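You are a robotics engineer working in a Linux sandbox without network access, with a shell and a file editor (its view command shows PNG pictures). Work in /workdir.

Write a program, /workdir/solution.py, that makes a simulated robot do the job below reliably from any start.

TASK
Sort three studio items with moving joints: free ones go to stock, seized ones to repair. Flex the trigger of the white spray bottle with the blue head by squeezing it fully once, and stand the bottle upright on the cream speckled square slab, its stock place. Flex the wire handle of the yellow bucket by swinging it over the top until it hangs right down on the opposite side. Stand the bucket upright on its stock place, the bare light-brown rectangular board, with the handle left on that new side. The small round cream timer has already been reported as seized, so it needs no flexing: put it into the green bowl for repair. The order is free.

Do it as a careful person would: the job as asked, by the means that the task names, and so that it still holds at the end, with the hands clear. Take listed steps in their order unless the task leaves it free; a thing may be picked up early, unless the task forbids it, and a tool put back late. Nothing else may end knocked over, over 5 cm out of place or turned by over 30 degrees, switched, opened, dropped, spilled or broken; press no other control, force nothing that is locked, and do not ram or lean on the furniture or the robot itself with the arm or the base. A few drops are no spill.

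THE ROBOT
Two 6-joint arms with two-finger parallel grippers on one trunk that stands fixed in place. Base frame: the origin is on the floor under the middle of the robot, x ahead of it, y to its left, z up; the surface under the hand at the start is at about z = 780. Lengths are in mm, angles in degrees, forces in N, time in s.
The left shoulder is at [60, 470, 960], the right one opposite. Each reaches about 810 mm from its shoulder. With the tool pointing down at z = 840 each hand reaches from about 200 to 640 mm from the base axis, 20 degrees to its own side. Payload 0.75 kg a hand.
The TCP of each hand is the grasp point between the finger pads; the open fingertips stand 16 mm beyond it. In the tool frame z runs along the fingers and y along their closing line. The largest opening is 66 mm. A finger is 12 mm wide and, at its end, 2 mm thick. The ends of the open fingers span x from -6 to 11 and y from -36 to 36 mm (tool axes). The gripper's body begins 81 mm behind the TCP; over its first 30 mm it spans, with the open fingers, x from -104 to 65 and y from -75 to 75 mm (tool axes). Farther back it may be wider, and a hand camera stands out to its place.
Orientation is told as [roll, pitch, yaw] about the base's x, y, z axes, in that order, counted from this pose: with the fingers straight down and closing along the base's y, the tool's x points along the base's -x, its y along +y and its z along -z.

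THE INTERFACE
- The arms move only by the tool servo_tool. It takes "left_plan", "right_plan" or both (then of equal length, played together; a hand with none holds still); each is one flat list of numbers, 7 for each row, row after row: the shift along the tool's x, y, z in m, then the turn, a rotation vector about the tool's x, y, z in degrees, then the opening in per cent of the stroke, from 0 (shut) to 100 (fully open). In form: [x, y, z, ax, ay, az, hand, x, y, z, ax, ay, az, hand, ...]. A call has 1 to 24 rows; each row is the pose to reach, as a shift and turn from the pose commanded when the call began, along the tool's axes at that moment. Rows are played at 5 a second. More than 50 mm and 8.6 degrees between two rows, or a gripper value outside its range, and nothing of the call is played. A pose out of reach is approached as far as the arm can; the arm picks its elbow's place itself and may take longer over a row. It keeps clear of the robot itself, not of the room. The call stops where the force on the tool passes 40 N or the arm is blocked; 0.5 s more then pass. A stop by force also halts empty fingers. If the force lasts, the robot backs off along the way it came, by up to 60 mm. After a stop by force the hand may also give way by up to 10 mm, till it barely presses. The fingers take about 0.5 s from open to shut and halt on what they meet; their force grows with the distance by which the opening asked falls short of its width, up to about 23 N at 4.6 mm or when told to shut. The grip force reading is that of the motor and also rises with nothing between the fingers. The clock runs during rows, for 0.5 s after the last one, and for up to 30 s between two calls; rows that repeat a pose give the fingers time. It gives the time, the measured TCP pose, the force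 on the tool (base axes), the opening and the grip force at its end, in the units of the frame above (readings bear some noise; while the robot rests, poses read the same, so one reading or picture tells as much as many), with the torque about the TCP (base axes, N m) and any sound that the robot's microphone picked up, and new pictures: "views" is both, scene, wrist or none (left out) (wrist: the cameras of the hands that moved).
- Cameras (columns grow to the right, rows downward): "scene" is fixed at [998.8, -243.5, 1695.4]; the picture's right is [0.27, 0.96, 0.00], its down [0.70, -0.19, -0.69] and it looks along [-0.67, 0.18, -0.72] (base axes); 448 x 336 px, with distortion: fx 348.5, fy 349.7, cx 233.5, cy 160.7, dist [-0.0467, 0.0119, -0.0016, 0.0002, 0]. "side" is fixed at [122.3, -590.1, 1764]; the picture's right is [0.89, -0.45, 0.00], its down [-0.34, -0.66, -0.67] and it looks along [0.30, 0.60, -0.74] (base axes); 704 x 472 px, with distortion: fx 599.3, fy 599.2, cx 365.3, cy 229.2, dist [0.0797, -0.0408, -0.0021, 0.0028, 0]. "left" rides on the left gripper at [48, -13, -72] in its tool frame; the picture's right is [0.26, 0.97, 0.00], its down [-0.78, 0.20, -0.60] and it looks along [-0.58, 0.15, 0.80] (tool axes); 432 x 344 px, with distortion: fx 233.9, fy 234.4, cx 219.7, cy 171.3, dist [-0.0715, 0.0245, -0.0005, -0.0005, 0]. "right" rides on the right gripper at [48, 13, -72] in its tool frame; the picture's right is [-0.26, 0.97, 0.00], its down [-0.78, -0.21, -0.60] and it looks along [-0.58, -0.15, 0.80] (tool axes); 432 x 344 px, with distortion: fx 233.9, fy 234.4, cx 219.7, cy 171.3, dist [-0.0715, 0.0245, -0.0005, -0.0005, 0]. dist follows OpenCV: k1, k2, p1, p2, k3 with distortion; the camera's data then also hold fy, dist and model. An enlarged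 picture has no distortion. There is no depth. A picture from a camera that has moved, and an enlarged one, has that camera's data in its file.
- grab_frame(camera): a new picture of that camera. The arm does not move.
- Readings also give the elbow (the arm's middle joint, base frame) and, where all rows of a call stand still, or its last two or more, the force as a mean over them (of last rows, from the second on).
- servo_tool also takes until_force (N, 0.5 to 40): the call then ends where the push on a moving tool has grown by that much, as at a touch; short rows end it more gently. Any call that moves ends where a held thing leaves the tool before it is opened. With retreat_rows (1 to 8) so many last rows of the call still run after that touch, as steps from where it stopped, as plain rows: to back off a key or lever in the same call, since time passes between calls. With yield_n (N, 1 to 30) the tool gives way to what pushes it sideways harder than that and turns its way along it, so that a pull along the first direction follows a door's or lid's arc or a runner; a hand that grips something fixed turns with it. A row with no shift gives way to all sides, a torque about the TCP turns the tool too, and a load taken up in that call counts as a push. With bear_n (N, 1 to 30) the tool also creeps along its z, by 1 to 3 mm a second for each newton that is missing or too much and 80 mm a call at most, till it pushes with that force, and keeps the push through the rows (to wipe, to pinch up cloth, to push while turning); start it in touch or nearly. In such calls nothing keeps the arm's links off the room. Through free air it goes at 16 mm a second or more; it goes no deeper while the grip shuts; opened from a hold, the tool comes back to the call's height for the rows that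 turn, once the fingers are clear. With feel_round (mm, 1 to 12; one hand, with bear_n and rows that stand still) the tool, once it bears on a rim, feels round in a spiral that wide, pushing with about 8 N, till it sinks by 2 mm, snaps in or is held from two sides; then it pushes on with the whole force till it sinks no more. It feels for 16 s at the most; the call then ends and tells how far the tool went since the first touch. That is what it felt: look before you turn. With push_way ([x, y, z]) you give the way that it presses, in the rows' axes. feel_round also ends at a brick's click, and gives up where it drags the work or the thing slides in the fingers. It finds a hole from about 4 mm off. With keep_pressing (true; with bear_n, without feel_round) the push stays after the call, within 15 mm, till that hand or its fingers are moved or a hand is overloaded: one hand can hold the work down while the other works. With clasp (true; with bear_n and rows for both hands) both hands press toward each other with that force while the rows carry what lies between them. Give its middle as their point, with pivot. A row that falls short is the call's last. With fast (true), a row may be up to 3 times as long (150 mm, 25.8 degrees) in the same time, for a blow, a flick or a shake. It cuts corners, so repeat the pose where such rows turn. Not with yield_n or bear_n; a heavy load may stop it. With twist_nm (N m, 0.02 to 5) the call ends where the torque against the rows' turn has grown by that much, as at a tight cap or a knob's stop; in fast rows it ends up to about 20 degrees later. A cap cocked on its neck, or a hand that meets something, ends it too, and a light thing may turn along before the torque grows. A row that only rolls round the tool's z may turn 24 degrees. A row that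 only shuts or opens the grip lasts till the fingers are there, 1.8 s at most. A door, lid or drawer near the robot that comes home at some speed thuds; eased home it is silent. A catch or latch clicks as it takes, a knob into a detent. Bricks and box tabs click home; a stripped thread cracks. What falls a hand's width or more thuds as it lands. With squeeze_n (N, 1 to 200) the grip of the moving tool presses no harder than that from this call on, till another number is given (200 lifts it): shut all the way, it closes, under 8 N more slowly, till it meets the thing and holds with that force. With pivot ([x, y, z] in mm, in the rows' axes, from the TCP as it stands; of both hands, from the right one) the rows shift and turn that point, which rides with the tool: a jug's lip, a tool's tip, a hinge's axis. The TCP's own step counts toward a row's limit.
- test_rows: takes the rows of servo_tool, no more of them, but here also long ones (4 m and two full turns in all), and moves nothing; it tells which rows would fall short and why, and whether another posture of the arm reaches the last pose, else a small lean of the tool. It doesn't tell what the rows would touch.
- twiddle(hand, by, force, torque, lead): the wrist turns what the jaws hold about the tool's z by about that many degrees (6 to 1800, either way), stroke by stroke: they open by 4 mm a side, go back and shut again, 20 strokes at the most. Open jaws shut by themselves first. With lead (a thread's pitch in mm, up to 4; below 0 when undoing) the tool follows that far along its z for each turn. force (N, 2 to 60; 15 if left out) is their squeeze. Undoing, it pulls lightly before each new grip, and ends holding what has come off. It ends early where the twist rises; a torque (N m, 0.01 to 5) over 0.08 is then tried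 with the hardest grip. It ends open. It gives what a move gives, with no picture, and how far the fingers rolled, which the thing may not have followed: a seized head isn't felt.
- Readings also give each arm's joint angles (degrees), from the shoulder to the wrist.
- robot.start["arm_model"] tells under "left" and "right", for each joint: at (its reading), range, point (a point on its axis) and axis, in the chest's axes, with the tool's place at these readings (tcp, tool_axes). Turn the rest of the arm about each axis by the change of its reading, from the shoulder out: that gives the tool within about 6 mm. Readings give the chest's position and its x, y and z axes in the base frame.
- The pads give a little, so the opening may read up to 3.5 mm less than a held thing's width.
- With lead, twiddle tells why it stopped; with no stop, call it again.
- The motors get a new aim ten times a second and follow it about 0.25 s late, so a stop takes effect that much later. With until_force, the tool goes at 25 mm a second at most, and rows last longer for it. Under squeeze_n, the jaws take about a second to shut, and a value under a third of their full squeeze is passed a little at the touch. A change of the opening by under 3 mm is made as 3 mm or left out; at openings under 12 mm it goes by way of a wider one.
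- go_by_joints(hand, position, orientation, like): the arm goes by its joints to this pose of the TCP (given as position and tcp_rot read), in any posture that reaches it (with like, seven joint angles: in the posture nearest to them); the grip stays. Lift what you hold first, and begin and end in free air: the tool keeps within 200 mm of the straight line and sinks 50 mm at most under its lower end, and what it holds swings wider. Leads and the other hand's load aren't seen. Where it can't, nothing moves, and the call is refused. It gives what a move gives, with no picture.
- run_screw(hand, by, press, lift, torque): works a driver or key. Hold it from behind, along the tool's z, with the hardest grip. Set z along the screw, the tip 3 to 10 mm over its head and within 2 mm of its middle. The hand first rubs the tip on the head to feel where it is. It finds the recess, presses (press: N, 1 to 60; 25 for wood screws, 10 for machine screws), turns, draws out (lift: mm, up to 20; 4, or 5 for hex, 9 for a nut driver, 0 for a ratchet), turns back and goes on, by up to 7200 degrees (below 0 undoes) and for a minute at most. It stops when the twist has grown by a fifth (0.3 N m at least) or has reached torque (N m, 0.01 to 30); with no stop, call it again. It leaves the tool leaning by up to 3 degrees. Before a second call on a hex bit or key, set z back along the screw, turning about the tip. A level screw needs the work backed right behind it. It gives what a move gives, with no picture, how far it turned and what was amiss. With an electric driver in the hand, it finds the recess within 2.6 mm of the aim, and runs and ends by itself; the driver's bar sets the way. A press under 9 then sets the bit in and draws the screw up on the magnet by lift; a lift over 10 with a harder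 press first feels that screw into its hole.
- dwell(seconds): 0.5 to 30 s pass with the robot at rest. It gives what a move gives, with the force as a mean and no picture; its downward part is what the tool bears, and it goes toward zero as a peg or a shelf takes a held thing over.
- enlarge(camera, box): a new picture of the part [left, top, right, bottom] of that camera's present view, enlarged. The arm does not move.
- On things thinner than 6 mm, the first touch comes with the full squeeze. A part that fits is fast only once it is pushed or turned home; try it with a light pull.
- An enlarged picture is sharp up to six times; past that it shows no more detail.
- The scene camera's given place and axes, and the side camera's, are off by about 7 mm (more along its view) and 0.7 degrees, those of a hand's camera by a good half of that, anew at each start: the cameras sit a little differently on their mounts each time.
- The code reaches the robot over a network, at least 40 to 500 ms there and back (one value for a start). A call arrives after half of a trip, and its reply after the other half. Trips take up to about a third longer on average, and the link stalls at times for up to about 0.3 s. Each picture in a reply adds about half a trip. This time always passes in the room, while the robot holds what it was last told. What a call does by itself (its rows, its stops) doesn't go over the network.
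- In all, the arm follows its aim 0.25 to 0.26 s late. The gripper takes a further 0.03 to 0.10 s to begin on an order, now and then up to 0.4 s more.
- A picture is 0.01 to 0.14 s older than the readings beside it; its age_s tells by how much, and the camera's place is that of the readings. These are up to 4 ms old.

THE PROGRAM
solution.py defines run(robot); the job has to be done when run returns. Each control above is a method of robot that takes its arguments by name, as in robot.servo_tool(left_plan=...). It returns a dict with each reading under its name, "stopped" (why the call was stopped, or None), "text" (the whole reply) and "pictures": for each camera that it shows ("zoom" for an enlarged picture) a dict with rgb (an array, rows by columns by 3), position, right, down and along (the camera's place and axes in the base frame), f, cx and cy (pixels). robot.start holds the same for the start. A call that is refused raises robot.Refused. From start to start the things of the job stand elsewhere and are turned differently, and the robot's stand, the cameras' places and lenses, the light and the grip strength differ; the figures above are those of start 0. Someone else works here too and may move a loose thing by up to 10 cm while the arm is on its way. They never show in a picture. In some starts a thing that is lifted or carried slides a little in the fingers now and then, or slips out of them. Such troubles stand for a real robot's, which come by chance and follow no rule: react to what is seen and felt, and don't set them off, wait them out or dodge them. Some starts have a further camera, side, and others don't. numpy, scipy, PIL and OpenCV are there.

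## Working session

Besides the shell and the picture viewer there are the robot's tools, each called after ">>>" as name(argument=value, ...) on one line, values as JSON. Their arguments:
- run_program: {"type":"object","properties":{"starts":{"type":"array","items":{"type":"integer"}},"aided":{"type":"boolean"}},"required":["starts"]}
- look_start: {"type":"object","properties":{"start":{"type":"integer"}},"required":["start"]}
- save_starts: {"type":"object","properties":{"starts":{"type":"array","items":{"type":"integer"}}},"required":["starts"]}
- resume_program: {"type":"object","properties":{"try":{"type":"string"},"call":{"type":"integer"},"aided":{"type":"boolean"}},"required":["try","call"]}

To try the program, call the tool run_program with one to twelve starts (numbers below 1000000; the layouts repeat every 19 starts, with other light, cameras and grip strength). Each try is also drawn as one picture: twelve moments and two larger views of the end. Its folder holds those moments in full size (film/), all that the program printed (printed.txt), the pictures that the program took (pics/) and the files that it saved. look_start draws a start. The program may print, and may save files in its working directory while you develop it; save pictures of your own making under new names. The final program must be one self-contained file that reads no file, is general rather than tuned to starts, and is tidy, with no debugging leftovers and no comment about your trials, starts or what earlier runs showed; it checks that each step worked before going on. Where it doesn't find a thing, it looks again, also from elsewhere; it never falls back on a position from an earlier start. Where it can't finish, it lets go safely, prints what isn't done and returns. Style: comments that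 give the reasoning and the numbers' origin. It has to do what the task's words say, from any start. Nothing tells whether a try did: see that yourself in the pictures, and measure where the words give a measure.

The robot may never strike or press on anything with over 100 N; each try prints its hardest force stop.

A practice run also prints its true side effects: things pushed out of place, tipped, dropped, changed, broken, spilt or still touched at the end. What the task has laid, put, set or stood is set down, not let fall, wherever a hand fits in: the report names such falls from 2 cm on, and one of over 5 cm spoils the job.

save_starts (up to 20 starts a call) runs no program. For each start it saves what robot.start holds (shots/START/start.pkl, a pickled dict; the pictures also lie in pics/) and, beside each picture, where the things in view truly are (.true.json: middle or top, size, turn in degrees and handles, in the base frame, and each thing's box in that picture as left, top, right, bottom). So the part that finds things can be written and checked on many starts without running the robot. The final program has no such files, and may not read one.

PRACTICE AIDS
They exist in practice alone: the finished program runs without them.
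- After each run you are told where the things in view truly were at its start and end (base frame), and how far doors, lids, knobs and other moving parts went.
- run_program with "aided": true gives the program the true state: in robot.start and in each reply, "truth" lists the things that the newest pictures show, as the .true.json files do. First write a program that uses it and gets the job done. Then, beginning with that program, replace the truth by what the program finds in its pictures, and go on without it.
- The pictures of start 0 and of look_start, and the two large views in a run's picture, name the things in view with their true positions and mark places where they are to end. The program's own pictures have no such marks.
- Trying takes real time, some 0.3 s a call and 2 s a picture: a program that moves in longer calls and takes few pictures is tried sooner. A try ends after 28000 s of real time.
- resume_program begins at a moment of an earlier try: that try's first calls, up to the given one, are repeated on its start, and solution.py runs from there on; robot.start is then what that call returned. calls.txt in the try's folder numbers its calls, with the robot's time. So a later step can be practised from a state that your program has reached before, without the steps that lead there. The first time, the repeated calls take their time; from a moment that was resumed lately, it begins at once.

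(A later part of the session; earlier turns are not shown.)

```bash
cd /workdir/dev; cat parts/00_head.py parts/10_geom.py parts/20_shapes.py
```

```text
"""Sorts three studio items: the seized timer goes into the bowl, the spray bottle is squeezed
once and stood on the slab, and the bucket is stood on the board with its handle swung over.

The fixed cameras tell roughly where things are. The hands truly lie up to 25 mm and 6 degrees
from their readings, so every grip is guided by the hand's own camera, look by look. Each step
is checked by the fingers' gap or by a picture; if it fails, the hand puts back what it holds,
clears away, and the job is taken up again from what the cameras then show.
"""

import itertools

import cv2
import numpy as np
from scipy.linalg import block_diag
from scipy.spatial.transform import Rotation

# ----------------------------------------------------------------------------------------
# Geometry and kinematics (mm, degrees, base frame)
# ----------------------------------------------------------------------------------------

UP = np.array([0.0, 0.0, 1.0])
TOOL_DOWN = np.diag([-1.0, 1.0, -1.0])  # tool axes at roll = pitch = yaw = 0
TABLE_Z = 780.0

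# From robot.start["arm_model"]: link lengths, the upper arm's built-in slant and the ranges
# of the six joints that move. The left arm's yaw and roll joints count the other way round.
SHOULDER = {"left": np.array([60.0, 470.0, 960.0]), "right": np.array([60.0, -470.0, 960.0])}
SENSE = {"left": -1.0, "right": 1.0}
UPPER_ARM, FOREARM, WRIST_TO_TCP, SLANT = 305.9, 300.0, 199.8, 11.25
JOINT_MIN = np.array([-175.0, -104.0, 2.0, -175.0, -105.0, -175.0])
JOINT_MAX = np.array([175.0, 70.0, 178.0, 175.0, 126.0, 175.0])


def vec(*values):
    return np.array(values, float)


def norm(v):
    return float(np.linalg.norm(v))


def wrap(angle):
    return (angle + 180.0) % 360.0 - 180.0


def heading(v):
    return float(np.degrees(np.arctan2(v[1], v[0])))


def rot_y(angle):
    c, s = np.cos(np.radians(angle)), np.sin(np.radians(angle))
    return np.array([[c, 0, s], [0, 1, 0], [-s, 0, c]])


def rot_z(angle):
    c, s = np.cos(np.radians(angle)), np.sin(np.radians(angle))
    return np.array([[c, -s, 0], [s, c, 0], [0, 0, 1]])


def turn(rotvec):
    return cv2.Rodrigues(np.radians(np.asarray(rotvec, float)))[0]


def rotvec_of(rot):
    return Rotation.from_matrix(rot).as_rotvec(degrees=True)


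def aim(azimuth, dip, roll=0.0):
    """Tool axes with the fingers pointing along `azimuth`, `dip` below the level. With no
    roll the fingers close sideways and the hand camera is underneath."""
    return rot_z(azimuth) @ rot_y(dip - 90.0) @ TOOL_DOWN @ rot_z(roll)


def forward(hand, q):
    """TCP, tool axes, elbow and wrist for six joint angles."""
    s = SENSE[hand]
    yaw = rot_z(s * q[0])
    elbow = SHOULDER[hand] + (yaw @ rot_y(q[1] + SLANT))[:, 2] * UPPER_ARM
    fore = yaw @ rot_y(q[1] + q[2])
    wrist = elbow + fore[:, 2] * FOREARM
    rot = fore @ rot_z(s * q[3]) @ rot_y(q[4]) @ rot_z(s * q[5])
    return wrist + rot[:, 2] * WRIST_TO_TCP, rot, elbow, wrist


def inverse(hand, pos, rot, spare=0.0):
    """The elbow-up joint angles (two wrist postures at most) that reach a pose, with
    `spare` degrees left to every joint's stop and to the straight elbow."""
    s = SENSE[hand]
    w = pos - rot[:, 2] * WRIST_TO_TCP - SHOULDER[hand]
    cos_bend = (w @ w - UPPER_ARM**2 - FOREARM**2) / (2 * UPPER_ARM * FOREARM)
    if abs(cos_bend) >= np.cos(np.radians(3 * spare)):
        return []
    bend = np.arccos(cos_bend)
    lean = np.arctan2(np.hypot(w[0], w[1]), w[2]) - np.arctan2(
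        FOREARM * np.sin(bend), UPPER_ARM + FOREARM * cos_bend)
    lean, bend = np.degrees([lean, bend])
    m = (rot_z(heading(w)) @ rot_y(lean + bend)).T @ rot
    found = []
    for k in (1.0, -1.0):
        roll, pitch, spin = np.degrees([np.arctan2(k * m[1, 2], k * m[0, 2]),
                                        k * np.arccos(np.clip(m[2, 2], -1, 1)),
                                        np.arctan2(k * m[2, 1], -k * m[2, 0])])
        q = vec(s * heading(w), lean - SLANT, bend + SLANT, s * roll, pitch, s * spin)
        if np.all(q >= JOINT_MIN + spare) and np.all(q <= JOINT_MAX - spare):
            found.append(q)
    return found


# ----------------------------------------------------------------------------------------
# Shapes of the things, measured by fitting outlines to enlarged pictures. Each has its
# origin under its middle; the bottle's nozzle and the handle's swing are along its x.
# ----------------------------------------------------------------------------------------


def lathe(*profile, sides=48):
    """Corners of a turned body, from (radius, height) pairs."""
    a = np.arange(sides) * 2 * np.pi / sides
    return np.concatenate([np.stack([r * np.cos(a), r * np.sin(a), 0 * a + z], 1)
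                           for r, z in profile])


def block(low, high, bevel):
    """Corners of a box with rounded edges."""
    ways = np.array([d for d in itertools.product((-1.0, 0.0, 1.0), repeat=3) if any(d)])
    ways /= np.linalg.norm(ways, axis=1)[:, None]
    corners = np.array(list(itertools.product(*zip(vec(*low) + bevel, vec(*high) - bevel))))
    return (corners[:, None] + bevel * ways).reshape(-1, 3)


def rod(start, end, radius):
    """Corners of a round rod that lies in the x-z plane."""
    d = vec(*end) - vec(*start)
    body = lathe((radius, 0), (radius, norm(d)), sides=16)
    return body @ rot_y(np.degrees(np.arctan2(d[0], d[2]))).T + start


def sheet(half_x, half_y, z):
    return np.array([(i * half_x, j * half_y, z) for i in (-1, 1) for j in (-1, 1)], float)


class Shape:
    """Convex parts, each with the name of its colour ("plain": any edge will do).
    grain: the step in mm at which it is searched for. period: the turn after which it looks
    the same (0 for round things). core: points that show the first part's colour."""

    def __init__(self, parts, grain, period=0, core=()):
        self.parts, self.grain, self.period = parts, grain, period
        self.core = np.array(core, float)


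TIMER_RADIUS, TIMER_HEIGHT = 31.0, 59.5
TIMER = Shape([("cream", lathe((31, 46), (31, 51.7), (29.5, 54.7), (26, TIMER_HEIGHT))),
               ("plain", lathe((28, 0), (31, 3), (31, 48)))],
              grain=5, core=lathe((0, 59), (18, 59), sides=6))

BOWL_RADIUS, BOWL_HEIGHT, BOWL_FLOOR = 65.0, 50.5, 7.0
BOWL = Shape([("green", lathe((30, 0), (50, 14), (58.8, 28), (64.6, BOWL_HEIGHT)))],
             grain=8, core=lathe((20, 45), (45, 45), sides=6))

SLAB_TOP, BOARD_TOP = 10.0, 7.0
SLAB = Shape([("cream", sheet(90, 90, SLAB_TOP))], grain=8, period=90,
             core=lathe((30, SLAB_TOP), (70, SLAB_TOP), sides=8))
BOARD = Shape([("brown", sheet(120, 140, BOARD_TOP))], grain=8, period=180,
              core=lathe((30, BOARD_TOP), (65, BOARD_TOP), (100, BOARD_TOP), sides=12))

TRIGGER_PIVOT, TRIGGER_STROKE = vec(38, 0, 186), 22.0
HEAD = [("blue", block((-27.4, -10.3, 183), (50.0, 10.3, 204), 3)),
        ("blue", block((-15.6, -9.6, 167.7), (11.7, 9.6, 187), 2)),
        ("blue", lathe((15.7, 153.5), (15.7, 167.7), sides=24))]
FLASK = [("plain", block((46, -7.8, 186.7), (59.8, 7.8, 202.3), 1.5)),
         ("plain", lathe((13.9, 130.5), (13.9, 155), sides=24)),
         ("plain", lathe((30, 0), (34, 5), (34, 94), (31, 102), (14.9, 130.5), sides=32))]
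TRIGGER = [rod((37.7, 0, 186), (39.9, 0, 160.8), 4.85), rod((39.9, 0, 160.8), (49.9, 0, 138.5), 4.85)]
BOTTLE = Shape(HEAD + FLASK + [("plain", part) for part in TRIGGER], grain=4, period=360,
               core=[(x, 0, 194) for x in (-18, 0, 20, 40)])
# In the fingers it is seen from just below the neck, so its parts cover one another upward.
HELD_BOTTLE = Shape([("white", FLASK[2][1]), ("white", lathe((13.9, 130.5), (13.9, 153.5), sides=24)),
                     *HEAD[::-1], ("plain", TRIGGER[1])], grain=4, core=[(0, 0, 125), (0, 0, 140)])

BUCKET_RADIUS, BUCKET_HEIGHT = 138.6, 265.0
HINGE_HEIGHT, HANDLE_RADIUS, HANDLE_STOP = 245.0, 146.3, 93.0
PAIL = [("yellow", lathe((100.5, 0), (103.8, 4), (133.1, 255), sides=96)),
        ("yellow", lathe((BUCKET_RADIUS, 248), (BUCKET_RADIUS, 263), (137, BUCKET_HEIGHT), sides=96))]
BUCKET = Shape(PAIL, grain=14, core=lathe((40, 250), (100, 250), sides=8))
BARREL = lathe(*[(r, s * y) for r, y in ((4.6, 44.7), (8.9, 40.7), (10.3, 15)) for s in (-1, 1)],
               sides=20)[:, [0, 2, 1]]
ROLLER = Shape([("white", BARREL)], grain=3, period=180, core=[(0, y, 0) for y in (-30, 0, 30)])


def roller_at(swing):
    """Middle of the handle's white roller; swing is 0 straight up and positive toward +x."""
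    return vec(0, 0, HINGE_HEIGHT) + rot_y(swing)[:, 2] * HANDLE_RADIUS


def bucket_with_handle(swing):
    return Shape([("white", BARREL + roller_at(swing))] + PAIL, grain=5, period=360,
                 core=ROLLER.core + roller_at(swing))


def finger_shape(gap):
    """Both fingers, in the tool frame, as far back as the hand camera sees them."""
    tip = list(itertools.product((-0.6, 8.9), (0.0, 2.85), (16.0,)))
    root = list(itertools.product((-24.2, 22.7), (6.4, 29.8), (-50.0,)))
    return Shape([("dark", (np.array(tip + root) + vec(0, gap / 2, 0)) * vec(1, side, 1))
                  for side in (-1, 1)], grain=1.5, core=[(4, s * (gap / 2 + 3), 5) for s in (-1, 1)])
```

```bash
cd /workdir/dev; cat parts/30_vision.py parts/40_track.py
```

```text
# ----------------------------------------------------------------------------------------
# Vision: outlines of the shapes are laid over a picture and moved until they lie on edges
# ----------------------------------------------------------------------------------------


def ramp(x, low, high):
    return np.clip((x - low) / (high - low), 0.0, 1.0)


def sample(image, uv, outside=0.0):
    """The image at pixel places of any array shape."""
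    flat = np.asarray(uv, np.float32).reshape(-1, 2)
    count = len(flat)
    flat = np.resize(flat, (count // 1024 + 1, 1024, 2))  # remap wants a 2-D map
    got = cv2.remap(image, flat, None, cv2.INTER_LINEAR, borderValue=(outside,) * 4)
    return got.reshape((-1,) + image.shape[2:])[:count].reshape(uv.shape[:-1] + image.shape[2:])


class View:
    """A picture without distortion, its camera, and how much each pixel is of each colour.
    Colours are logarithms of brightness, red/green and yellow/blue, counted from `tint`, the
    table's colour in that camera: this takes out exposure and colour cast."""

    def __init__(self, pic, tint=None):
        self.f = vec(pic["f"], pic.get("fy", pic["f"]))
        self.c = vec(pic["cx"], pic["cy"])
        self.pos = vec(*pic["position"])
        axes = np.stack([pic["right"], pic["down"], pic["along"]], 1)
        self.rot = Rotation.from_matrix(axes).as_matrix()
        rgb = np.asarray(pic["rgb"], np.float32)
        self.size = vec(rgb.shape[1], rgb.shape[0])
        if "dist" in pic:
            k = np.array([[self.f[0], 0, self.c[0]], [0, self.f[1], self.c[1]], [0, 0, 1]])
            rgb = cv2.undistort(rgb, k, vec(*pic["dist"]))
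        self.rgb = cv2.GaussianBlur(rgb, (0, 0), 0.8)
        r, g, b = np.moveaxis(self.rgb, 2, 0)
        # Hue counts for more than brightness in an edge: shadows change brightness only.
        self.shade = np.dstack([(r + g + b) / 3, 3 * (r - g), r + g - 2 * b])
        r, g, b = np.log(r + 4), np.log(g + 4), np.log(b + 4)
        self.logs = np.dstack([(r + g + b) / 3, r - g, (r + g) / 2 - b])
        self.tint = self.table_colour() if tint is None else tint
        self.maps = {}
        self.covered = np.zeros(rgb.shape[:2], np.float32)
        self.on_hand = False

    def table_colour(self):
        """The brighter half of what lies in the work area is mostly bare table."""
        grid = np.mgrid[280:700:10, -800:800:10, TABLE_Z:TABLE_Z + 1].reshape(3, -1).T
        seen = sample(self.logs, self.project(grid))
        seen = seen[seen[:, 0] > 4.0]
        return np.median(seen[seen[:, 0] >= np.median(seen[:, 0])], axis=0)

    def colour(self, name):
        """About 1 on things of that colour and 0 elsewhere; the numbers are the things'
        measured colours, with room for shade and gloss."""
        if name not in self.maps:
            light, red, yellow = np.moveaxis(self.logs - self.tint, 2, 0)

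            def near(red0, yellow0, red_room, yellow_room):
                off = np.hypot((red - red0) / red_room, (yellow - yellow0) / yellow_room)
                return ramp(off, 1.5, 0.75)

            def pale():
                return near(0, 0, 0.12, 0.17) * ramp(light, -1.0, -0.7)

            self.maps[name] = {
                "dark": lambda: ramp(light, -0.8, -1.05) * near(-0.06, -0.12, 0.17, 0.22),
                "yellow": lambda: ramp(yellow, 0.35, 0.7) * near(0.17, yellow, 0.25, 1),
                "green": lambda: ramp(red, -0.1, -0.2) * ramp(yellow - 0.7 * red, -0.04, 0.04),
                "blue": lambda: near(-0.3, -0.5, 0.11, 0.22) * ramp(light, -0.25, -0.55),
                "white": lambda: near(-0.06, -0.08, 0.2, 0.3) * ramp(light, -1.4, -1.0),
                # Shade deepens the table's own hue (yellow = 1.6 red); cream lies off that line.
                # In bright light it is the first to be overexposed, and has no hue then.
                "cream": lambda: np.where(self.rgb[..., 1] > 251, 1,
                                          pale() * np.clip((yellow - 1.6 * red) / 0.035, -1, 2)),
                "brown": lambda: pale() * np.clip(48 * red - 9 * yellow + 0.9 * light, -1, 4),
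            }[name]().astype(np.float32)
        return self.maps[name]

    def contrast(self, name, inside, outside):
        """How well the colours at pairs of pixels suit the edge of a thing of that colour."""
        colour = sample(self.colour(name), inside)
        if name != "white":
            return colour - sample(self.colour(name), outside)
        # Wall and table are as pale as the roller, so any edge counts that runs the right way,
        # unless it is a finger's own. Directions are compared as doubled complex angles.
        if "edges" not in self.maps:
            dx, dy = (cv2.Sobel(self.shade, cv2.CV_32F, *axis, scale=1 / 8) for axis in ((1, 0), (0, 1)))
            double = np.sum((dx + 1j * dy) ** 2, 2)
            mean = cv2.GaussianBlur(np.dstack([double.real, double.imag, abs(double)]), (0, 0), 1.5)
            self.maps["edges"] = np.float32(mean[..., :2] / (mean[..., 2:] + 2.0))
        across = (outside - inside) @ (1, 1j)
        edge = sample(self.maps["edges"], (inside + outside) / 2) @ (1, 1j)
        finger = abs(sample(self.covered, outside) - sample(self.covered, inside))
        return colour * np.maximum(np.real(edge * across.conj() / across) * (1 - 0.6 * finger),
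                                   sample(self.colour("yellow"), outside))

    def pixels(self, local):
        """Pixel places of points given in the camera's frame."""
        return self.c + self.f * local[..., :2] / np.maximum(local[..., 2:], 5.0)

    def project(self, points):
        return self.pixels((points - self.pos) @ self.rot)

    def cover(self, shape, rot, shift):
        """Marks what the fingers, or a thing in them, hide from a hand camera."""
        self.on_hand = True
        for _, corners in shape.parts:
            hull = cv2.convexHull(np.int32(self.pixels(corners @ rot.T + shift) + 0.5))
            cv2.fillConvexPoly(self.covered, hull, 1.0)
            cv2.polylines(self.covered, [hull], True, 1.0, 3)
        # The head's shaded underside is as dark as the robot; only their places tell them apart.
        self.maps["blue"] = np.maximum(self.colour("blue"), 0.7 * self.colour("dark")) * (1 - self.covered)

    def hidden(self, uv, name):
        """1 where a thing of this colour can't be judged: the picture ends, or the robot is in
        the way, or, for the flat board, the bucket."""
        masks = [self.covered] if self.on_hand and name != "white" else []
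        if name not in ("dark", "white") and not (masks and name == "blue"):
            masks.append(self.colour("dark"))
        if name == "brown":
            masks.append(self.colour("yellow"))
        outside = np.any((uv < 1) | (uv > self.size - 2), axis=-1)
        return np.max([outside] + [sample(mask, uv) for mask in masks], axis=0)


def outline(view, shape, rot, shift, count):
    """About `count` points on the shape's outline, for rot and shift from the shape's frame
    to the camera's: the points (shape's frame), their outward normals in the picture, and
    their colours. A part is covered by those listed before it and those of its own colour."""
    hulls = []
    for _, corners in shape.parts:
        uv = view.pixels(corners @ rot.T + shift)
        order = cv2.convexHull(uv.astype(np.float32), returnPoints=False)[:, 0]
        side = np.roll(uv[order], -1, 0) - uv[order]
        normal = side[:, ::-1] * (1, -1) / (np.linalg.norm(side, axis=1, keepdims=True) + 1e-9)
        near = np.clip(uv[order], -0.15 * view.size, 1.15 * view.size)  # what is far out gets few points
        length = np.linalg.norm(np.roll(near, -1, 0) - near, axis=1) + 1e-6
        hulls.append((corners[order], uv[order], normal, length))
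    spacing = [np.sqrt(h[3].sum()) for h in hulls]
    points, normals, names = [], [], []
    for i, (corners, _, normal, length) in enumerate(hulls):
        name = shape.parts[i][0]
        n = int(count * spacing[i] / sum(spacing)) + 4
        ends = np.cumsum(length)
        at = (np.arange(n) + 0.5) * ends[-1] / n
        j = np.searchsorted(ends, at)
        left = ((ends[j] - at) / length[j])[:, None]
        found = corners[j] * left + corners[(j + 1) % len(corners)] * (1 - left)
        local = found @ rot.T + shift
        uv, keep = view.pixels(local), local[:, 2] > 20
        for k, (_, start, outward, _) in enumerate(hulls):
            if k < i or (k > i and shape.parts[k][0] == name):
                keep &= (uv @ outward.T - np.sum(start * outward, 1)).max(1) > 0.5
        points.append(found[keep])
        normals.append(normal[j][keep])
        names += [name] * int(keep.sum())
    return np.concatenate(points), np.concatenate(normals), np.array(names, str)


def sweep(view, shape, rot, shift, moves, grain):
    """For each of `moves` (camera's frame), how well colour changes across the outline."""
    name = shape.parts[0][0]
    core = view.pixels(shape.core @ rot.T + shift + moves[:, None])
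    filled = ramp(sample(view.colour(name), core), 0.1, 0.6).sum(1)
    filled /= np.sum(1 - view.hidden(core, name), 1) + 0.5
    score = np.zeros(len(moves))
    worth = np.flatnonzero(filled > 0.3)
    if not len(worth):
        return score
    points, normals, names = outline(view, shape, rot, shift, 50 * len(shape.parts) ** 0.5)
    local = points @ rot.T + shift + moves[worth, None]
    uv = view.pixels(local)
    across = normals * np.maximum(1.2, 0.9 * grain * view.f[0] / local[..., 2:])
    total, count = 0.0, 0
    for name in set(names) - {"plain"}:
        inside, outside = (uv[:, names == name] + k * across[:, names == name] for k in (-1, 1))
        step = np.clip(view.contrast(name, inside, outside), -0.3, 1)
        hidden = view.hidden(inside, name)
        total = total + np.sum(step * (1 - hidden) + 0.2 * hidden, 1)
        count += inside.shape[1]
    score[worth] = total / max(count, 1) * np.minimum(filled[worth] / 0.75, 1)
    return score


def edges_near(view, uv, normals, names, reach, margin):
    """Along each normal: the places of edges (pixels from the outline) and how likely each
    is the one sought, by its sharpness and by the colours `margin` pixels to either side."""
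    at = np.arange(-reach, reach + 0.1, 0.5)
    line = uv[:, None] + at[None, :, None] * normals[:, None]
    along = normals[:, None, ::-1] * (1, -1)
    shade = sum(sample(view.shade, line + k * along) for k in (-1.2, 0, 1.2)) / 3
    slope = np.linalg.norm(shade[:, 2:] - shade[:, :-2], axis=-1)
    before, peak, after = slope[:, :-2], slope[:, 1:-1], slope[:, 2:]
    is_peak = (peak >= before) & (peak > after)
    place = at[2:-2] + is_peak * 0.25 * (before - after) / np.minimum(before + after - 2 * peak, -1e-6)
    weight = is_peak * peak**2 / (peak**2 + 9.0)
    for name in set(names):
        rows = names == name
        inside, outside = (line[rows, 2:-2] + k * margin * normals[rows, None] for k in (-1, 1))
        if name == "plain":
            weight[rows] *= 0.5 * peak[rows] / (peak[rows] + 4.0)
        else:
            weight[rows] *= np.clip(view.contrast(name, inside, outside), 0, 1)
        # An edge against something that may be in front could be that thing's own edge.
        weight[rows] *= (1 - view.hidden(inside, name)) * (1 - 0.7 * view.hidden(outside, name))
    return place, weight


def fit(view, shape, placed, start, mean, cov, grain):
    """Gauss-Newton fit of the outline to edges, from coarse to fine. placed(x) gives rot and
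    shift into the camera's frame; mean and cov are what is known of x beforehand.
    Returns x, its covariance, and the share of the visible coloured outline that fits."""
    x, prior = np.array(start, float), np.linalg.inv(cov)
    rot, shift = placed(x)
    pixel = view.f[0] / max((shape.core.mean(0) @ rot.T + shift)[2], 40.0)  # per mm
    fine = max(0.8, 0.12 * shape.grain * pixel)
    margin = max(2.0, 0.3 * shape.grain * pixel)
    for blur in np.r_[np.geomspace(max(0.8 * grain * pixel, 2 * fine), fine, 7), fine, fine]:
        rot, shift = placed(x)
        points, normals, names = outline(view, shape, rot, shift, 150 * len(shape.parts) ** 0.5)
        if len(points) < 10:
            return x, cov, 0.0
        uv = view.pixels(points @ rot.T + shift)
        place, weight = edges_near(view, uv, normals, names, 3 * blur + 1.5, margin)
        weight = weight * np.exp(-place**2 / (2 * blur**2))
        found = weight.sum(1)
        offset = (weight * place).sum(1) / (found + 1e-9)
        # Neighbouring points err together, so about four of them count as one measurement.
        trust = found / (found + 0.2) / (4 * blur**2)
        jac = np.empty((len(points), len(x)))
        for i, dx in enumerate(0.05 * np.eye(len(x))):
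            rot, shift = placed(x + dx)
            jac[:, i] = np.sum((view.pixels(points @ rot.T + shift) - uv) * normals, 1) / 0.05
        info = jac.T @ (trust[:, None] * jac) + prior
        x = x + np.linalg.solve(info, 1.3 * jac.T @ (trust * offset) + 1.3 * prior @ (mean - x))
    coloured = names != "plain"
    clear = 1 - view.hidden(uv - margin * normals, shape.parts[0][0])[coloured]
    good = np.minimum(found / 0.35, 1)[coloured]
    # The fewer points are in sight, the less they prove.
    return x, np.linalg.inv(info), float(good.sum() / (0.75 * clear.sum() + 0.25 * len(clear) + 1))


def standing(view):
    """placed() for x = (x, y, z, yaw) of a thing that stands upright."""
    return lambda x: (view.rot.T @ rot_z(x[3]), view.rot.T @ (x[:3] - view.pos))


def search(view, shape, middle, half, keep=3):
    """The best places (score, [x, y, z, yaw]) for a shape within `half` (x, y) of `middle`.
    An outline is drawn once for each turn and each tile of up to 200 mm, and slid about."""
    grain = shape.grain
    turns = np.arange(0, shape.period, 10 if shape.period == 360 else 7.5) if shape.period else [0]
    counts = np.ceil(vec(*half) / 100)
    dx, dy = half / counts
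    tile = np.mgrid[-dx:dx:grain, -dy:dy:grain, 0:1].reshape(3, -1).T
    found = []
    for i, j in itertools.product(*(np.arange(1 - n, n, 2) for n in counts)):
        centre = middle[:3] + (i * dx, j * dy, 0)
        for yaw in turns:
            score = sweep(view, shape, *standing(view)(vec(*centre, yaw)), tile @ view.rot, grain)
            best = int(np.argmax(score))
            found.append((score[best], vec(*(centre + tile[best]), yaw)))
    chosen = []
    for score, pose in sorted(found, key=lambda item: -item[0]):
        if len(chosen) < keep and all(norm(pose[:2] - p[:2]) > 40 for _, p in chosen):
            chosen.append((score, pose))
    return chosen


class Eye:
    """A hand camera. Its place on the gripper is a few millimetres off the one it reports,
    so it is measured once against the fingertips."""

    def __init__(self, pic, pos, rot, gap):
        view = View(pic)
        self.tint = view.tint
        self.told = (rot.T @ (view.pos - pos), rot.T @ view.rot)
        fingers = finger_shape(gap)

        def placed(x):
            mount = turn(x[3:]) @ self.told[1]
            return mount.T, -mount.T @ (self.told[0] + x[:3])

        moves = np.mgrid[-10:11, -10:11, -8:9:2].reshape(3, -1).T.astype(float)
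        score = sweep(view, fingers, *placed(np.zeros(6)), -moves @ self.told[1], 1.5)
        x, _, self.support = fit(view, fingers, placed, np.r_[moves[np.argmax(score)], 0, 0, 0],
                                 np.zeros(6), np.diag([3, 3, 3, 0.3, 0.3, 0.3]) ** 2, 1.5)
        self.pos, self.rot = self.told[0] + x[:3], turn(x[3:]) @ self.told[1]

    def view(self, pic, gap, held=None):
        """The picture with the camera's true place on the tool, and the tool's read pose."""
        view = View(pic, self.tint)
        rot = view.rot @ self.told[1].T
        view.tcp = view.pos - rot @ self.told[0]
        view.pos, view.rot = view.tcp + rot @ self.pos, rot @ self.rot
        view.cover(finger_shape(gap), self.rot.T, -self.rot.T @ self.pos)
        if held:
            shape, axes, origin = held
            view.cover(shape, self.rot.T @ axes, self.rot.T @ (origin - self.pos))
        return view


class Track:
    """Where a standing thing is as one hand has to reckon it. The hand truly lies up to
    25 mm and 6 degrees from its readings, but that error changes slowly. So the state is
    the thing's place in the frame of the readings (x, y, z, yaw) and the turn that takes
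    the read tool axes to the true ones; each picture refines both."""

    def __init__(self, shape, pose):
        self.shape = shape
        self.x = np.r_[pose, 0.0, 0.0, 0.0]
        self.cov = np.diag([20, 20, 12, 2.5, 2.5, 2.5, 2.5]) ** 2
        self.last = None

    @property
    def pos(self):
        return self.x[:3]

    @property
    def yaw(self):
        return self.x[3]

    def to_hand(self, point, rot, pose=None):
        """The pose to read for the tool to be truly at `point` of the thing, with axes `rot`
        in the thing's frame; with `pose`, for the thing standing there instead."""
        pose = self.x if pose is None else pose
        frame = rot_z(pose[3])
        return pose[:3] + frame @ point, turn(-self.x[4:]) @ frame @ rot

    @staticmethod
    def seen_by(view):
        def placed(x):
            true = turn(x[4:])
            rot = true @ view.rot
            return rot.T @ rot_z(x[3]), rot.T @ (x[:3] - view.tcp - true @ (view.pos - view.tcp))
        return placed

    def drift(self, view):
        """The error of the readings drifts with the way the hand has gone since the last look."""
        if self.last is not None:
            way = norm(view.tcp - self.last.tcp) + 3 * norm(rotvec_of(view.rot @ self.last.rot.T))
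            self.cov = self.cov + np.diag([0.7 + 0.04 * way] * 3 + [0.2] + [0.3 + 0.006 * way] * 3) ** 2
        self.last = view

    def update(self, view, reach):
        """Looks for the thing within `reach` mm of where it was. Returns whether it is seen."""
        placed, first = self.seen_by(view), self.last is None
        self.drift(view)
        grain = max(0.6 * self.shape.grain, reach / 20)
        side = np.arange(-reach, reach + 1, grain)
        moves = np.array(np.meshgrid(side, side, side[abs(side) <= 30])).reshape(3, -1).T
        score = sweep(view, self.shape, *placed(self.x), moves @ turn(self.x[4:]) @ view.rot, grain)
        score -= 0.0007 * np.linalg.norm(moves * (1, 1, 3), axis=1)
        # A picture tells distance worst, so the best match of each 25 mm of distance is fitted.
        ray = self.pos + rot_z(self.yaw) @ self.shape.core.mean(0) - view.pos
        layers, fits = np.round(moves @ ray / norm(ray) / 25), []
        for layer in np.unique(layers[score >= min(score.max(), 0.5 * score.max())]):
            move = moves[np.argmax(np.where(layers == layer, score, -1))]
            # Farther off than drift explains, the thing has been moved, and maybe turned.
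            far = norm(move) * (norm(move) > 10)
            cov = self.cov + np.diag([far, far, min(far, 5), 0 if first else 0.2 * far, 0, 0, 0]) ** 2
            fits.append(fit(view, self.shape, placed, self.x + np.r_[move, 0, 0, 0, 0], self.x, cov, grain))
        x, cov, self.support = max(fits, key=lambda found: found[2] - 0.001 * norm(found[0] - self.x))
        if self.support > 0.35:
            self.x, self.cov = x, cov
        return self.support > 0.35
```

```bash
cd /workdir/dev; cat parts/50_arm.py parts/60_survey.py parts/70_job.py
```

```text
# ----------------------------------------------------------------------------------------
# The arms
# ----------------------------------------------------------------------------------------

STROKE = 66.0


class Trouble(Exception):
    """A step did not work out; the job is looked at afresh."""


# Points that stand for the open gripper (tool frame): fingertips, finger roots and body.
GRIPPER = np.array([(4, y, 16) for y in (-36, 36)]
                   + list(itertools.product((-24, 24), (-63, 63), (-50,)))
                   + list(itertools.product((-104, -20, 65), (-75, 0, 75), (-81, -140))), float)
LINK_RADIUS = 45.0


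def room_around(points, obstacles):
    """The least distance from points to upright cylinders (x, y, radius, top)."""
    x, y, radius, top = np.reshape(obstacles, (-1, 4)).T[:, :, None]
    beside = np.hypot(points[:, 0] - x, points[:, 1] - y) - radius
    return float(np.maximum(beside, points[:, 2] - top).min(initial=1000.0))


def clearance(hand, path, obstacles):
    """The least distance of gripper and forearm from the obstacles and the table."""
    obstacles = [*obstacles, (0, 0, 1e4, TABLE_Z)]
    frames = [forward(hand, q) for q in path]
    gripper = np.concatenate([GRIPPER @ rot.T + pos for pos, rot, _, _ in frames])
    forearm = np.concatenate([np.linspace(elbow, wrist, 6) for _, _, elbow, wrist in frames])
    return min(room_around(gripper, obstacles), room_around(forearm, obstacles) - LINK_RADIUS)


def joint_path(hand, postures):
    """Steps of 30 mm and 7 degrees at most from each posture to the next."""
    path = []
    for a, b in zip(postures, postures[1:]):
        frames = [forward(hand, q) for q in np.linspace(a, b, 11)]
        way = sum(max(norm(f[0] - g[0]), 4.3 * norm(rotvec_of(f[1] @ g[1].T)))
                  for f, g in zip(frames, frames[1:]))
        path += list(np.linspace(a, b, int(max(way / 30, np.abs(b - a).max() / 7)) + 2)[1:])
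    return path


def postures_for(hand, poses, spare, obstacles):
    """Joint angles for a run of poses, all with the wrist the same way round, or None if
    one is out of reach or within a centimetre of an obstacle."""
    options = []
    for pose in poses:
        options.append(inverse(hand, *pose, spare))
        if not options[-1]:
            return None
    for first in sorted(options[0], key=lambda q: abs(q[3])):
        path = [first]
        for found in options[1:]:
            path += [q for q in found if np.abs(q - path[-1]).max() < 60][:1]
        if len(path) == len(poses) and clearance(hand, path, obstacles) > 10:
            return path
    return None


class Arm:
    """One arm. Its joints are soft: each rests short of its command by a sag and by its
    friction, on the side it last moved to. Moves are given as joint angles to be read, and
    are sent with that lag added."""

    def __init__(self, robot, hand):
        self.robot, self.hand = robot, hand
        self.read(robot.start)
        self.home = self.q
        self.side = np.zeros(6)
        self.opening = STROKE
        self.eye = Eye(robot.start["pictures"][hand], self.pos, self.rot, self.gap)

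    def read(self, reply):
        self.q = np.delete(vec(*reply[self.hand + "_joint angles"]), 2)
        self.pos = vec(*reply[self.hand + "_position"])
        self.rot = Rotation.from_euler("xyz", reply[self.hand + "_tcp_rot"],
                                       degrees=True).as_matrix() @ TOOL_DOWN
        self.gap = reply[self.hand + "_finger_gap"]
        self.grip = reply[self.hand + "_finger_force"]
        self.force = vec(*reply[self.hand + "_wrist_force"])

    def command(self, q, side):
        """The pose to command for the joints to come to rest at q. The shoulder's sag and
        friction grow with the hand's lever (fitted to free moves); the friction is taken a
        sixth too low, so that a joint never overshoots."""
        pos, _, _, wrist = forward(self.hand, q)
        lever = norm(((pos + wrist) / 2 - SHOULDER[self.hand])[:2]) / 1000
        sag = vec(0, 0.4 - 3.6 * lever, 0, 0, 0, 0)
        friction = vec(0.1, 1.85 * lever, 0.32, 0.1, 0.18, 0.12)
        return forward(self.hand, q + sag + side * friction)[:2]

    def joints_for(self, pos, rot, near=None):
        """At the end of the arm's reach the fingers may point outward by up to 8 degrees
        more than asked; each degree brings the wrist about 3 mm nearer."""
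        near = self.q if near is None else near
        away = np.cross(rot[:, 2], pos - SHOULDER[self.hand])
        for tip in np.arange(0, 8.1, 0.5):
            found = inverse(self.hand, pos, turn(tip * away / norm(away)) @ rot, spare=2)
            if found:
                return min(found, key=lambda q: np.abs(q - near).sum())
        raise Trouble(f"the {self.hand} hand can't reach {np.round(pos)}")

    def line(self, pos, rot, step=25.0):
        """Joint angles along a straight move, `step` mm (or a quarter as many degrees) apart."""
        spin = rotvec_of(rot @ self.rot.T)
        count = int(max(norm(pos - self.pos), 4 * norm(spin)) / step) + 1
        path = [self.q]
        for share in np.arange(1, count + 1) / count:
            path.append(self.joints_for(self.pos + share * (pos - self.pos),
                                        turn(share * spin) @ self.rot, path[-1]))
        return path[1:]

    def with_shoulder_at(self, angle, q):
        """Nearly the posture q, with the TCP kept in place by the other joints."""
        pos = forward(self.hand, q)[0]
        jac = np.array([forward(self.hand, q + 0.1 * step)[0] - pos for step in np.eye(6)]).T / 0.1
        others = jac * (1, 0, 1, 1, 1, 1)
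        change = -others.T @ np.linalg.solve(others @ others.T + 0.3 * np.eye(3), jac[:, 1])
        change[1] = 1.0
        return q + change * (angle - q[1])

    def play(self, path, opening=None, **options):
        """Runs through the joint angles in `path`. Returns why it was stopped, or None."""
        self.opening = self.opening if opening is None else opening
        poses, anchor = [self.command(self.q, self.side)], self.q
        for q in path:
            # Turning the shoulder back puts the tool 5 mm off: not worth it for a smaller step.
            if -0.45 < (q[1] - anchor[1]) * self.side[1] < 0:
                q = self.with_shoulder_at(anchor[1], q)
            moving = np.abs(q - anchor) > 0.07
            side = np.where(moving, np.sign(q - anchor), self.side)
            if side[1] != self.side[1]:  # take up the shoulder's play before the rest sets off
                poses.append(self.command(anchor, side))
            poses.append(self.command(q, side))
            self.side, anchor = side, np.where(moving, q, anchor)
        return self.send(poses, **options)

    def send(self, poses, **options):
        """Sends the command from the first of `poses` through the others, in rows that the
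        robot accepts. The last row is repeated, to give the joints time."""
        steps = [poses[0]]
        for (a, rot_a), (b, rot_b) in zip(poses, poses[1:] + poses[-1:]):
            spin = rotvec_of(rot_b @ rot_a.T)
            count = int(max(norm(b - a) / 45, norm(spin) / 8)) + 1
            steps += [(a + k / count * (b - a), turn(k / count * spin) @ rot_a)
                      for k in range(1, count + 1)]
        while len(steps) > 1:
            (origin, axes), rows = steps[0], []
            for pos, rot in steps[1:25]:
                rows += [*(pos - origin) @ axes / 1000, *rotvec_of(axes.T @ rot),
                         100 * self.opening / STROKE]
            reply = self.robot.servo_tool(**{self.hand + "_plan": [float(v) for v in rows]},
                                          views="none", **options)
            self.read(reply)
            if reply["stopped"]:
                self.side = vec(0, 1, 0, 0, 0, 0)  # the command is reset, and the shoulder sags
                return reply["stopped"]
            steps = steps[24:]
        return None

    def follow(self, path, opening=None, **options):
        stopped = self.play(path, opening, **options)
        if stopped and "force" in stopped and self.q[2] < 45:
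            # With the elbow nearly straight its friction alone can read as 40 N, so once more.
            nearest = np.argmin(np.abs(path - self.q).sum(1))
            stopped = self.play(path[nearest:], opening, **options)
        if stopped:
            raise Trouble(f"the {self.hand} arm was stopped: {stopped}")

    def ease(self):
        """After a touch the arm leans on its load, and would spring down when it lets go."""
        leaning, self.side = self.side, np.zeros(6)
        self.send([self.command(self.q, leaning), self.command(self.q, self.side)])

    def move(self, pos, rot, step=25.0, opening=None, within=None):
        """A straight move; with `within`, corrected till the reading is that near."""
        self.follow(self.line(pos, rot, step), opening)
        for _ in range(4 if within else 0):
            if norm(self.pos - pos) > within:
                self.follow(self.line(pos, rot, step))

    def fingers(self, opening, squeeze=200):
        self.follow([self.q] * 4, opening, squeeze_n=squeeze)

    def look(self, held=None):
        """`held`: shape, axes and origin (tool frame) of a thing that blocks the view."""
        pic = self.robot.grab_frame(camera=self.hand)["pictures"][self.hand]
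        return self.eye.view(pic, self.gap, held)

    def travel(self, goal, obstacles, opening=None):
        """Goes by the joints to the posture `goal`: directly if that keeps clear, else by way
        of the start's raised shoulder and elbow, where the hand passes over everything."""
        for _ in range(4):  # in passing the straight wrist, the arm may turn it the other way round
            raised = [np.r_[q[0], self.home[1:3], q[3:]] for q in (self.q, goal)]
            paths = [joint_path(self.hand, [self.q, *via, goal])
                     for via in ([], raised[:1], raised[1:], raised)]
            enough = min(50, clearance(self.hand, [self.q, goal], obstacles) - 5)
            self.follow(max(paths, key=lambda p: min(enough, clearance(self.hand, p, obstacles))), opening)
            if np.abs(self.q - goal).max() < 20:
                return
        raise Trouble(f"the {self.hand} arm took another posture")


# ----------------------------------------------------------------------------------------
# Where the things are
# ----------------------------------------------------------------------------------------

THINGS = {"timer": TIMER, "bowl": BOWL, "bottle": BOTTLE, "slab": SLAB, "bucket": BUCKET, "board": BOARD}
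# Radius and height of an upright cylinder round each thing that an arm could strike.
BULK = {"timer": (TIMER_RADIUS, TIMER_HEIGHT), "bowl": (BOWL_RADIUS, BOWL_FLOOR + TIMER_HEIGHT),
        "bottle": (60.0, 204.0), "bucket": (HANDLE_RADIUS + 5, BUCKET_HEIGHT)}
WORK_MIDDLE, WORK_HALF = vec(450, 0, TABLE_Z), (300, 600)  # the table within the arms' reach
# Quality of a sighting: true ones mostly score over SURE, chance fits under LIKELY.
SURE, LIKELY, FAINT = 0.7, 0.55, 0.4


class Survey:
    """Finds things with the fixed cameras, and with the hands' where those fail. A camera
    places everything up to 35 mm off, but all alike; so each camera's sightings are kept
    apart, and the way from a thing to its goal is taken within one camera."""

    def __init__(self, robot, arms):
        self.robot, self.arms = robot, arms
        pictures = robot.start["pictures"]
        self.tints = {camera: View(pic).tint for camera, pic in pictures.items()}
        self.fixed = [camera for camera in pictures if camera not in arms]
        self.seen = {}
        self.raised = None  # the bucket's turn, while its handle may be standing up

    def place(self, name):
        """[x, y, z, yaw]: the mean of the sightings, with the turn of the best."""
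        poses = list(self.seen[name].values())
        return np.r_[np.mean(poses, axis=0)[:3], poses[0][3]]

    def way(self, name, goal):
        """The level shift that takes one thing onto another."""
        ways = [self.seen[goal][c] - pose for c, pose in self.seen[name].items() if c in self.seen[goal]]
        return np.mean(ways or [self.place(goal) - self.place(name)], axis=0)[:3] * (1, 1, 0)

    def obstacles(self, but=None):
        found = [(*self.place(name)[:2], radius, TABLE_Z + height)
                 for name, (radius, height) in BULK.items() if name in self.seen and name != but]
        if self.raised is not None and but != "bucket":
            for y in (-110, -55, 0, 55, 110):
                x, y, z = rot_z(self.raised) @ (0, y, np.sqrt(160**2 - y**2)) + self.place("bucket")[:3]
                found.append((x, y, 30, z + HINGE_HEIGHT))
        return found

    def look(self, camera):
        return View(self.robot.grab_frame(camera=camera)["pictures"][camera], self.tints[camera])

    def close_up(self, camera, view, shape, pose):
        rot, shift = standing(view)(pose)
        uv = view.pixels(np.concatenate([corners for _, corners in shape.parts]) @ rot.T + shift)
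        middle = (uv.min(0) + uv.max(0)) / 2
        half = np.maximum(0.65 * np.ptp(uv, axis=0).max(), view.size / 14)
        box = np.r_[np.clip(middle - half, 0, view.size - 20), np.clip(middle + half, 20, view.size)]
        reply = self.robot.enlarge(camera=camera, box=[int(v) for v in box])
        return View(reply["pictures"]["zoom"], self.tints[camera])

    def close_ups(self, shape, name, height=0.0):
        """For each fixed camera that has seen a thing: an enlarged picture of a shape `height`
        over its place, and that pose."""
        for camera, pose in list(self.seen[name].items()):
            if camera in self.fixed:
                pose = pose + (0, 0, height, 0)
                yield self.close_up(camera, self.look(camera), shape, pose), pose

    def check(self, camera, view, shape, pose, half):
        """(quality, pose) of the best match near a pose, in an enlarged picture."""
        zoom, z = self.close_up(camera, view, shape, pose), pose[2]
        score, pose = search(zoom, shape, pose, (half, half))[0]
        for _ in range(2):  # the second round starts nearer, and so finds the finer edges
            pose, _, support = fit(zoom, shape, standing(zoom), pose, np.r_[pose[:2], z, pose[3]],
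                                   np.diag([20, 20, 1, 15]) ** 2, shape.grain)
        return (score + support) / 2, pose

    def sight(self, camera, shape, middle, half):
        """(quality, pose) of the best match in one camera."""
        view, found = self.look(camera), [(0.0, None)]
        for score, pose in search(view, shape, middle, half):
            if score > 0.1 and found[-1][0] < SURE:
                found.append(self.check(camera, view, shape, pose, 30))
        return max(found, key=lambda item: item[0])

    def hanging(self, shape, goal, height):
        """The level offset of a hanging thing's foot from a goal, and its lean (a rotation
        vector), or None if no fixed camera shows it well."""
        found = []
        for zoom, pose in self.close_ups(shape, goal, height):
            x = np.r_[search(zoom, shape, pose, (60, 60))[0][1][:3], 0, 0]

            def placed(x):
                return zoom.rot.T @ turn([*x[3:], 0]), zoom.rot.T @ (x[:3] - zoom.pos)

            for _ in range(2):
                x, _, support = fit(zoom, shape, placed, x, np.r_[pose[:3], 0, 0],
                                    np.diag([40, 40, 2, 4, 4]) ** 2, shape.grain)
            if support > LIKELY:
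                found.append((np.r_[x[:2] - pose[:2], 0], np.r_[x[3:], 0]))
        return np.mean(found, axis=0) if found else None

    def note(self, name, sightings, least):
        """Keeps the best sighting, if it is good enough, and those that agree with it."""
        ranked = sorted(sightings.items(), key=lambda item: -item[1][0])
        quality, best = ranked[0][1]
        if quality < least:
            return False
        self.seen[name] = {camera: pose for camera, (score, pose) in ranked
                           if score >= FAINT and norm(pose[:2] - best[:2]) < 70}
        return True

    def refresh(self, name, middle=None, least=LIKELY):
        """Looks again near a place (where the thing was, if none is given); no arm moves."""
        middle = self.place(name) if middle is None else middle
        return self.note(name, {c: self.sight(c, THINGS[name], middle, (130, 130)) for c in self.fixed}, least)

    def confirm(self, name):
        """Makes sure of a goal that may be partly hidden by now; such a one is measured badly,
        so its old place stands unless another fits clearly better. Returns whether it does."""
        if name not in self.seen:
            self.find(name)
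            return False
        best = 0.0
        for camera, pose in self.seen[name].items():
            if camera in self.fixed and best < LIKELY:
                quality, now = self.check(camera, self.look(camera), THINGS[name], pose, 8)
                best = max(best, quality if norm(now[:2] - pose[:2]) < 20 else 0.0)
        return best >= LIKELY or not self.refresh(name, least=max(LIKELY, best + 0.15))

    def find(self, name, rise=0.0):
        """Looks everywhere for a thing whose foot is `rise` over the table."""
        where = (THINGS[name], WORK_MIDDLE + rise * UP, WORK_HALF)
        sightings = {camera: self.sight(camera, *where) for camera in self.fixed}
        if self.note(name, sightings, LIKELY):
            return self.place(name)
        for inward, arm in itertools.product((45, 15), self.arms.values()):
            # The start's posture, turned inward and with the camera tipped farther down.
            arm.travel(arm.home + (inward, 0, 0, 0, 10, 0), self.obstacles())
            sightings[arm.hand, inward] = self.sight(arm.hand, *where)
            sightings.update({camera: self.sight(camera, *where) for camera in self.fixed})
            arm.travel(arm.home, self.obstacles())
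            if self.note(name, sightings, LIKELY):
                return self.place(name)
        if not self.note(name, sightings, FAINT):
            raise Trouble(f"the {name} is not to be seen")
        return self.place(name)


# ----------------------------------------------------------------------------------------
# What the three jobs share. A station is a tool pose (point, axes) in a thing's own frame.
# ----------------------------------------------------------------------------------------

# Degrees kept free at each joint's stop when planning. The widest leaves 30 mm of reach for
# the errors of cameras and readings; narrower ones are taken only if nothing else will do.
SPARES = (12, 7, 3)
# A load may stand this much sooner than expected: it may have slid, and the readings err.
# Any more could be the bowl's rim, which is 44 mm over its floor.
LEEWAY = 37.0


def placed_at(pose, stations):
    frame = rot_z(pose[3])
    return [(pose[:3] + frame @ point, frame @ rot) for point, rot in stations]


def between(a, b, count=6):
    """Poses (x, y, z, yaw) of a thing along a straight carry."""
    return np.linspace(a, np.r_[b[:3], a[3] + wrap(b[3] - a[3])], count)


class Job:
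    """Base of the three jobs: attempt() does what is left to do, or raises Trouble."""

    def __init__(self, arms, survey):
        self.arms, self.survey = arms, survey
        self.arm = None  # the arm that is at work
        self.origin = None  # the pose at which it picked up what it holds

    def arms_by_distance(self, pose):
        return sorted(self.arms.values(), key=lambda arm: norm(pose[:3] - SHOULDER[arm.hand]))

    def set_out(self, arm, posture, opening=STROKE):
        if self.arm not in (None, arm):
            self.withdraw()
        self.arm = arm
        arm.travel(posture, self.survey.obstacles(), opening)

    def watch(self, track, name, reach, held=None):
        if not track.update(self.arm.look(held), reach):
            raise Trouble(f"the {name} is no longer where it was")

    def close_in(self, track, name, stations, within, held=None):
        """Goes from station to station, looking again at each. At the last it stays until a
        new picture finds the tool `within` mm of its aim, so the thing is at rest, too."""
        for station in stations[:-1]:
            self.arm.move(*track.to_hand(*station), within=4)
            self.watch(track, name, 18, held)
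        for _ in range(4):
            self.arm.move(*track.to_hand(*stations[-1]), step=12, within=within)
            self.watch(track, name, 12, held)
            off = norm(track.to_hand(*stations[-1])[0] - self.arm.pos)
            if off < 1.3 * within:
                return
        if off > 3 * within:
            raise Trouble(f"the hand does not settle at the {name}")

    def pick_up(self, name, width, height):
        """Shuts the fingers on something `width` wide (the pads give by up to 3.5 mm)."""
        arm = self.arm
        arm.fingers(0)
        if not width - 5 < arm.gap < width + 3:
            raise Trouble(f"the fingers missed the {name}")
        self.origin = (arm.pos, arm.rot, arm.gap, height)
        self.carry(arm.pos + height * UP, arm.rot, step=8)

    def holds(self):
        return self.origin is not None and abs(self.arm.gap - self.origin[2]) < min(6, self.origin[2] / 2)

    def carry(self, pos, rot, step=14):
        self.arm.move(pos, rot, step, within=3)
        if not self.holds():
            raise Trouble("the load has slipped out")

    def set_down(self, level):
        """Lowers the load till it is felt to stand, which should be with the TCP at `level`.
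        The arm gives about 3 mm for each newton, so the command must go well below that."""
        arm = self.arm
        # The first centimetre goes unfelt: the joints' friction changes sides there.
        arm.follow(arm.line(arm.pos - max(8, arm.pos[2] - level - LEEWAY - 5) * UP, arm.rot, 6))
        arm.play(arm.line(np.r_[arm.pos[:2], level - 40], arm.rot, 3), until_force=6)
        if arm.pos[2] > level + 12:  # friction, or a touch? Only a touch stops it twice.
            arm.play(arm.line(np.r_[arm.pos[:2], level - 25], arm.rot, 3), until_force=6)
        arm.ease()
        if arm.pos[2] > level + LEEWAY:
            raise Trouble("the load came to rest too high")

    def let_go(self, opening):
        self.origin = None
        self.arm.fingers(opening)
        if self.arm.gap < opening - 5:
            self.arm.fingers(opening)

    def withdraw(self):
        """Draws the fingers straight back, as far as the arm can, and goes home."""
        arm = self.arm
        if arm is None:
            return
        for back in (90, 60, 30):
            if inverse(arm.hand, arm.pos - back * arm.rot[:, 2], arm.rot):
                arm.move(arm.pos - back * arm.rot[:, 2], arm.rot, step=14)
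                break
        arm.travel(arm.home, self.survey.obstacles())
        self.arm = None

    def recover(self):
        """Puts back what is still held and clears the hand away."""
        arm = self.arm
        if arm is None:
            return
        try:
            if self.holds():
                pos, rot, _, height = self.origin
                self.carry(np.r_[arm.pos[:2], max(arm.pos[2], pos[2] + height)], arm.rot)
                self.carry(np.r_[pos[:2], arm.pos[2]], rot)
                self.set_down(pos[2])
        except Trouble as trouble:
            print(trouble)
        self.let_go(min(STROKE, arm.gap + 14))
        self.withdraw()
```

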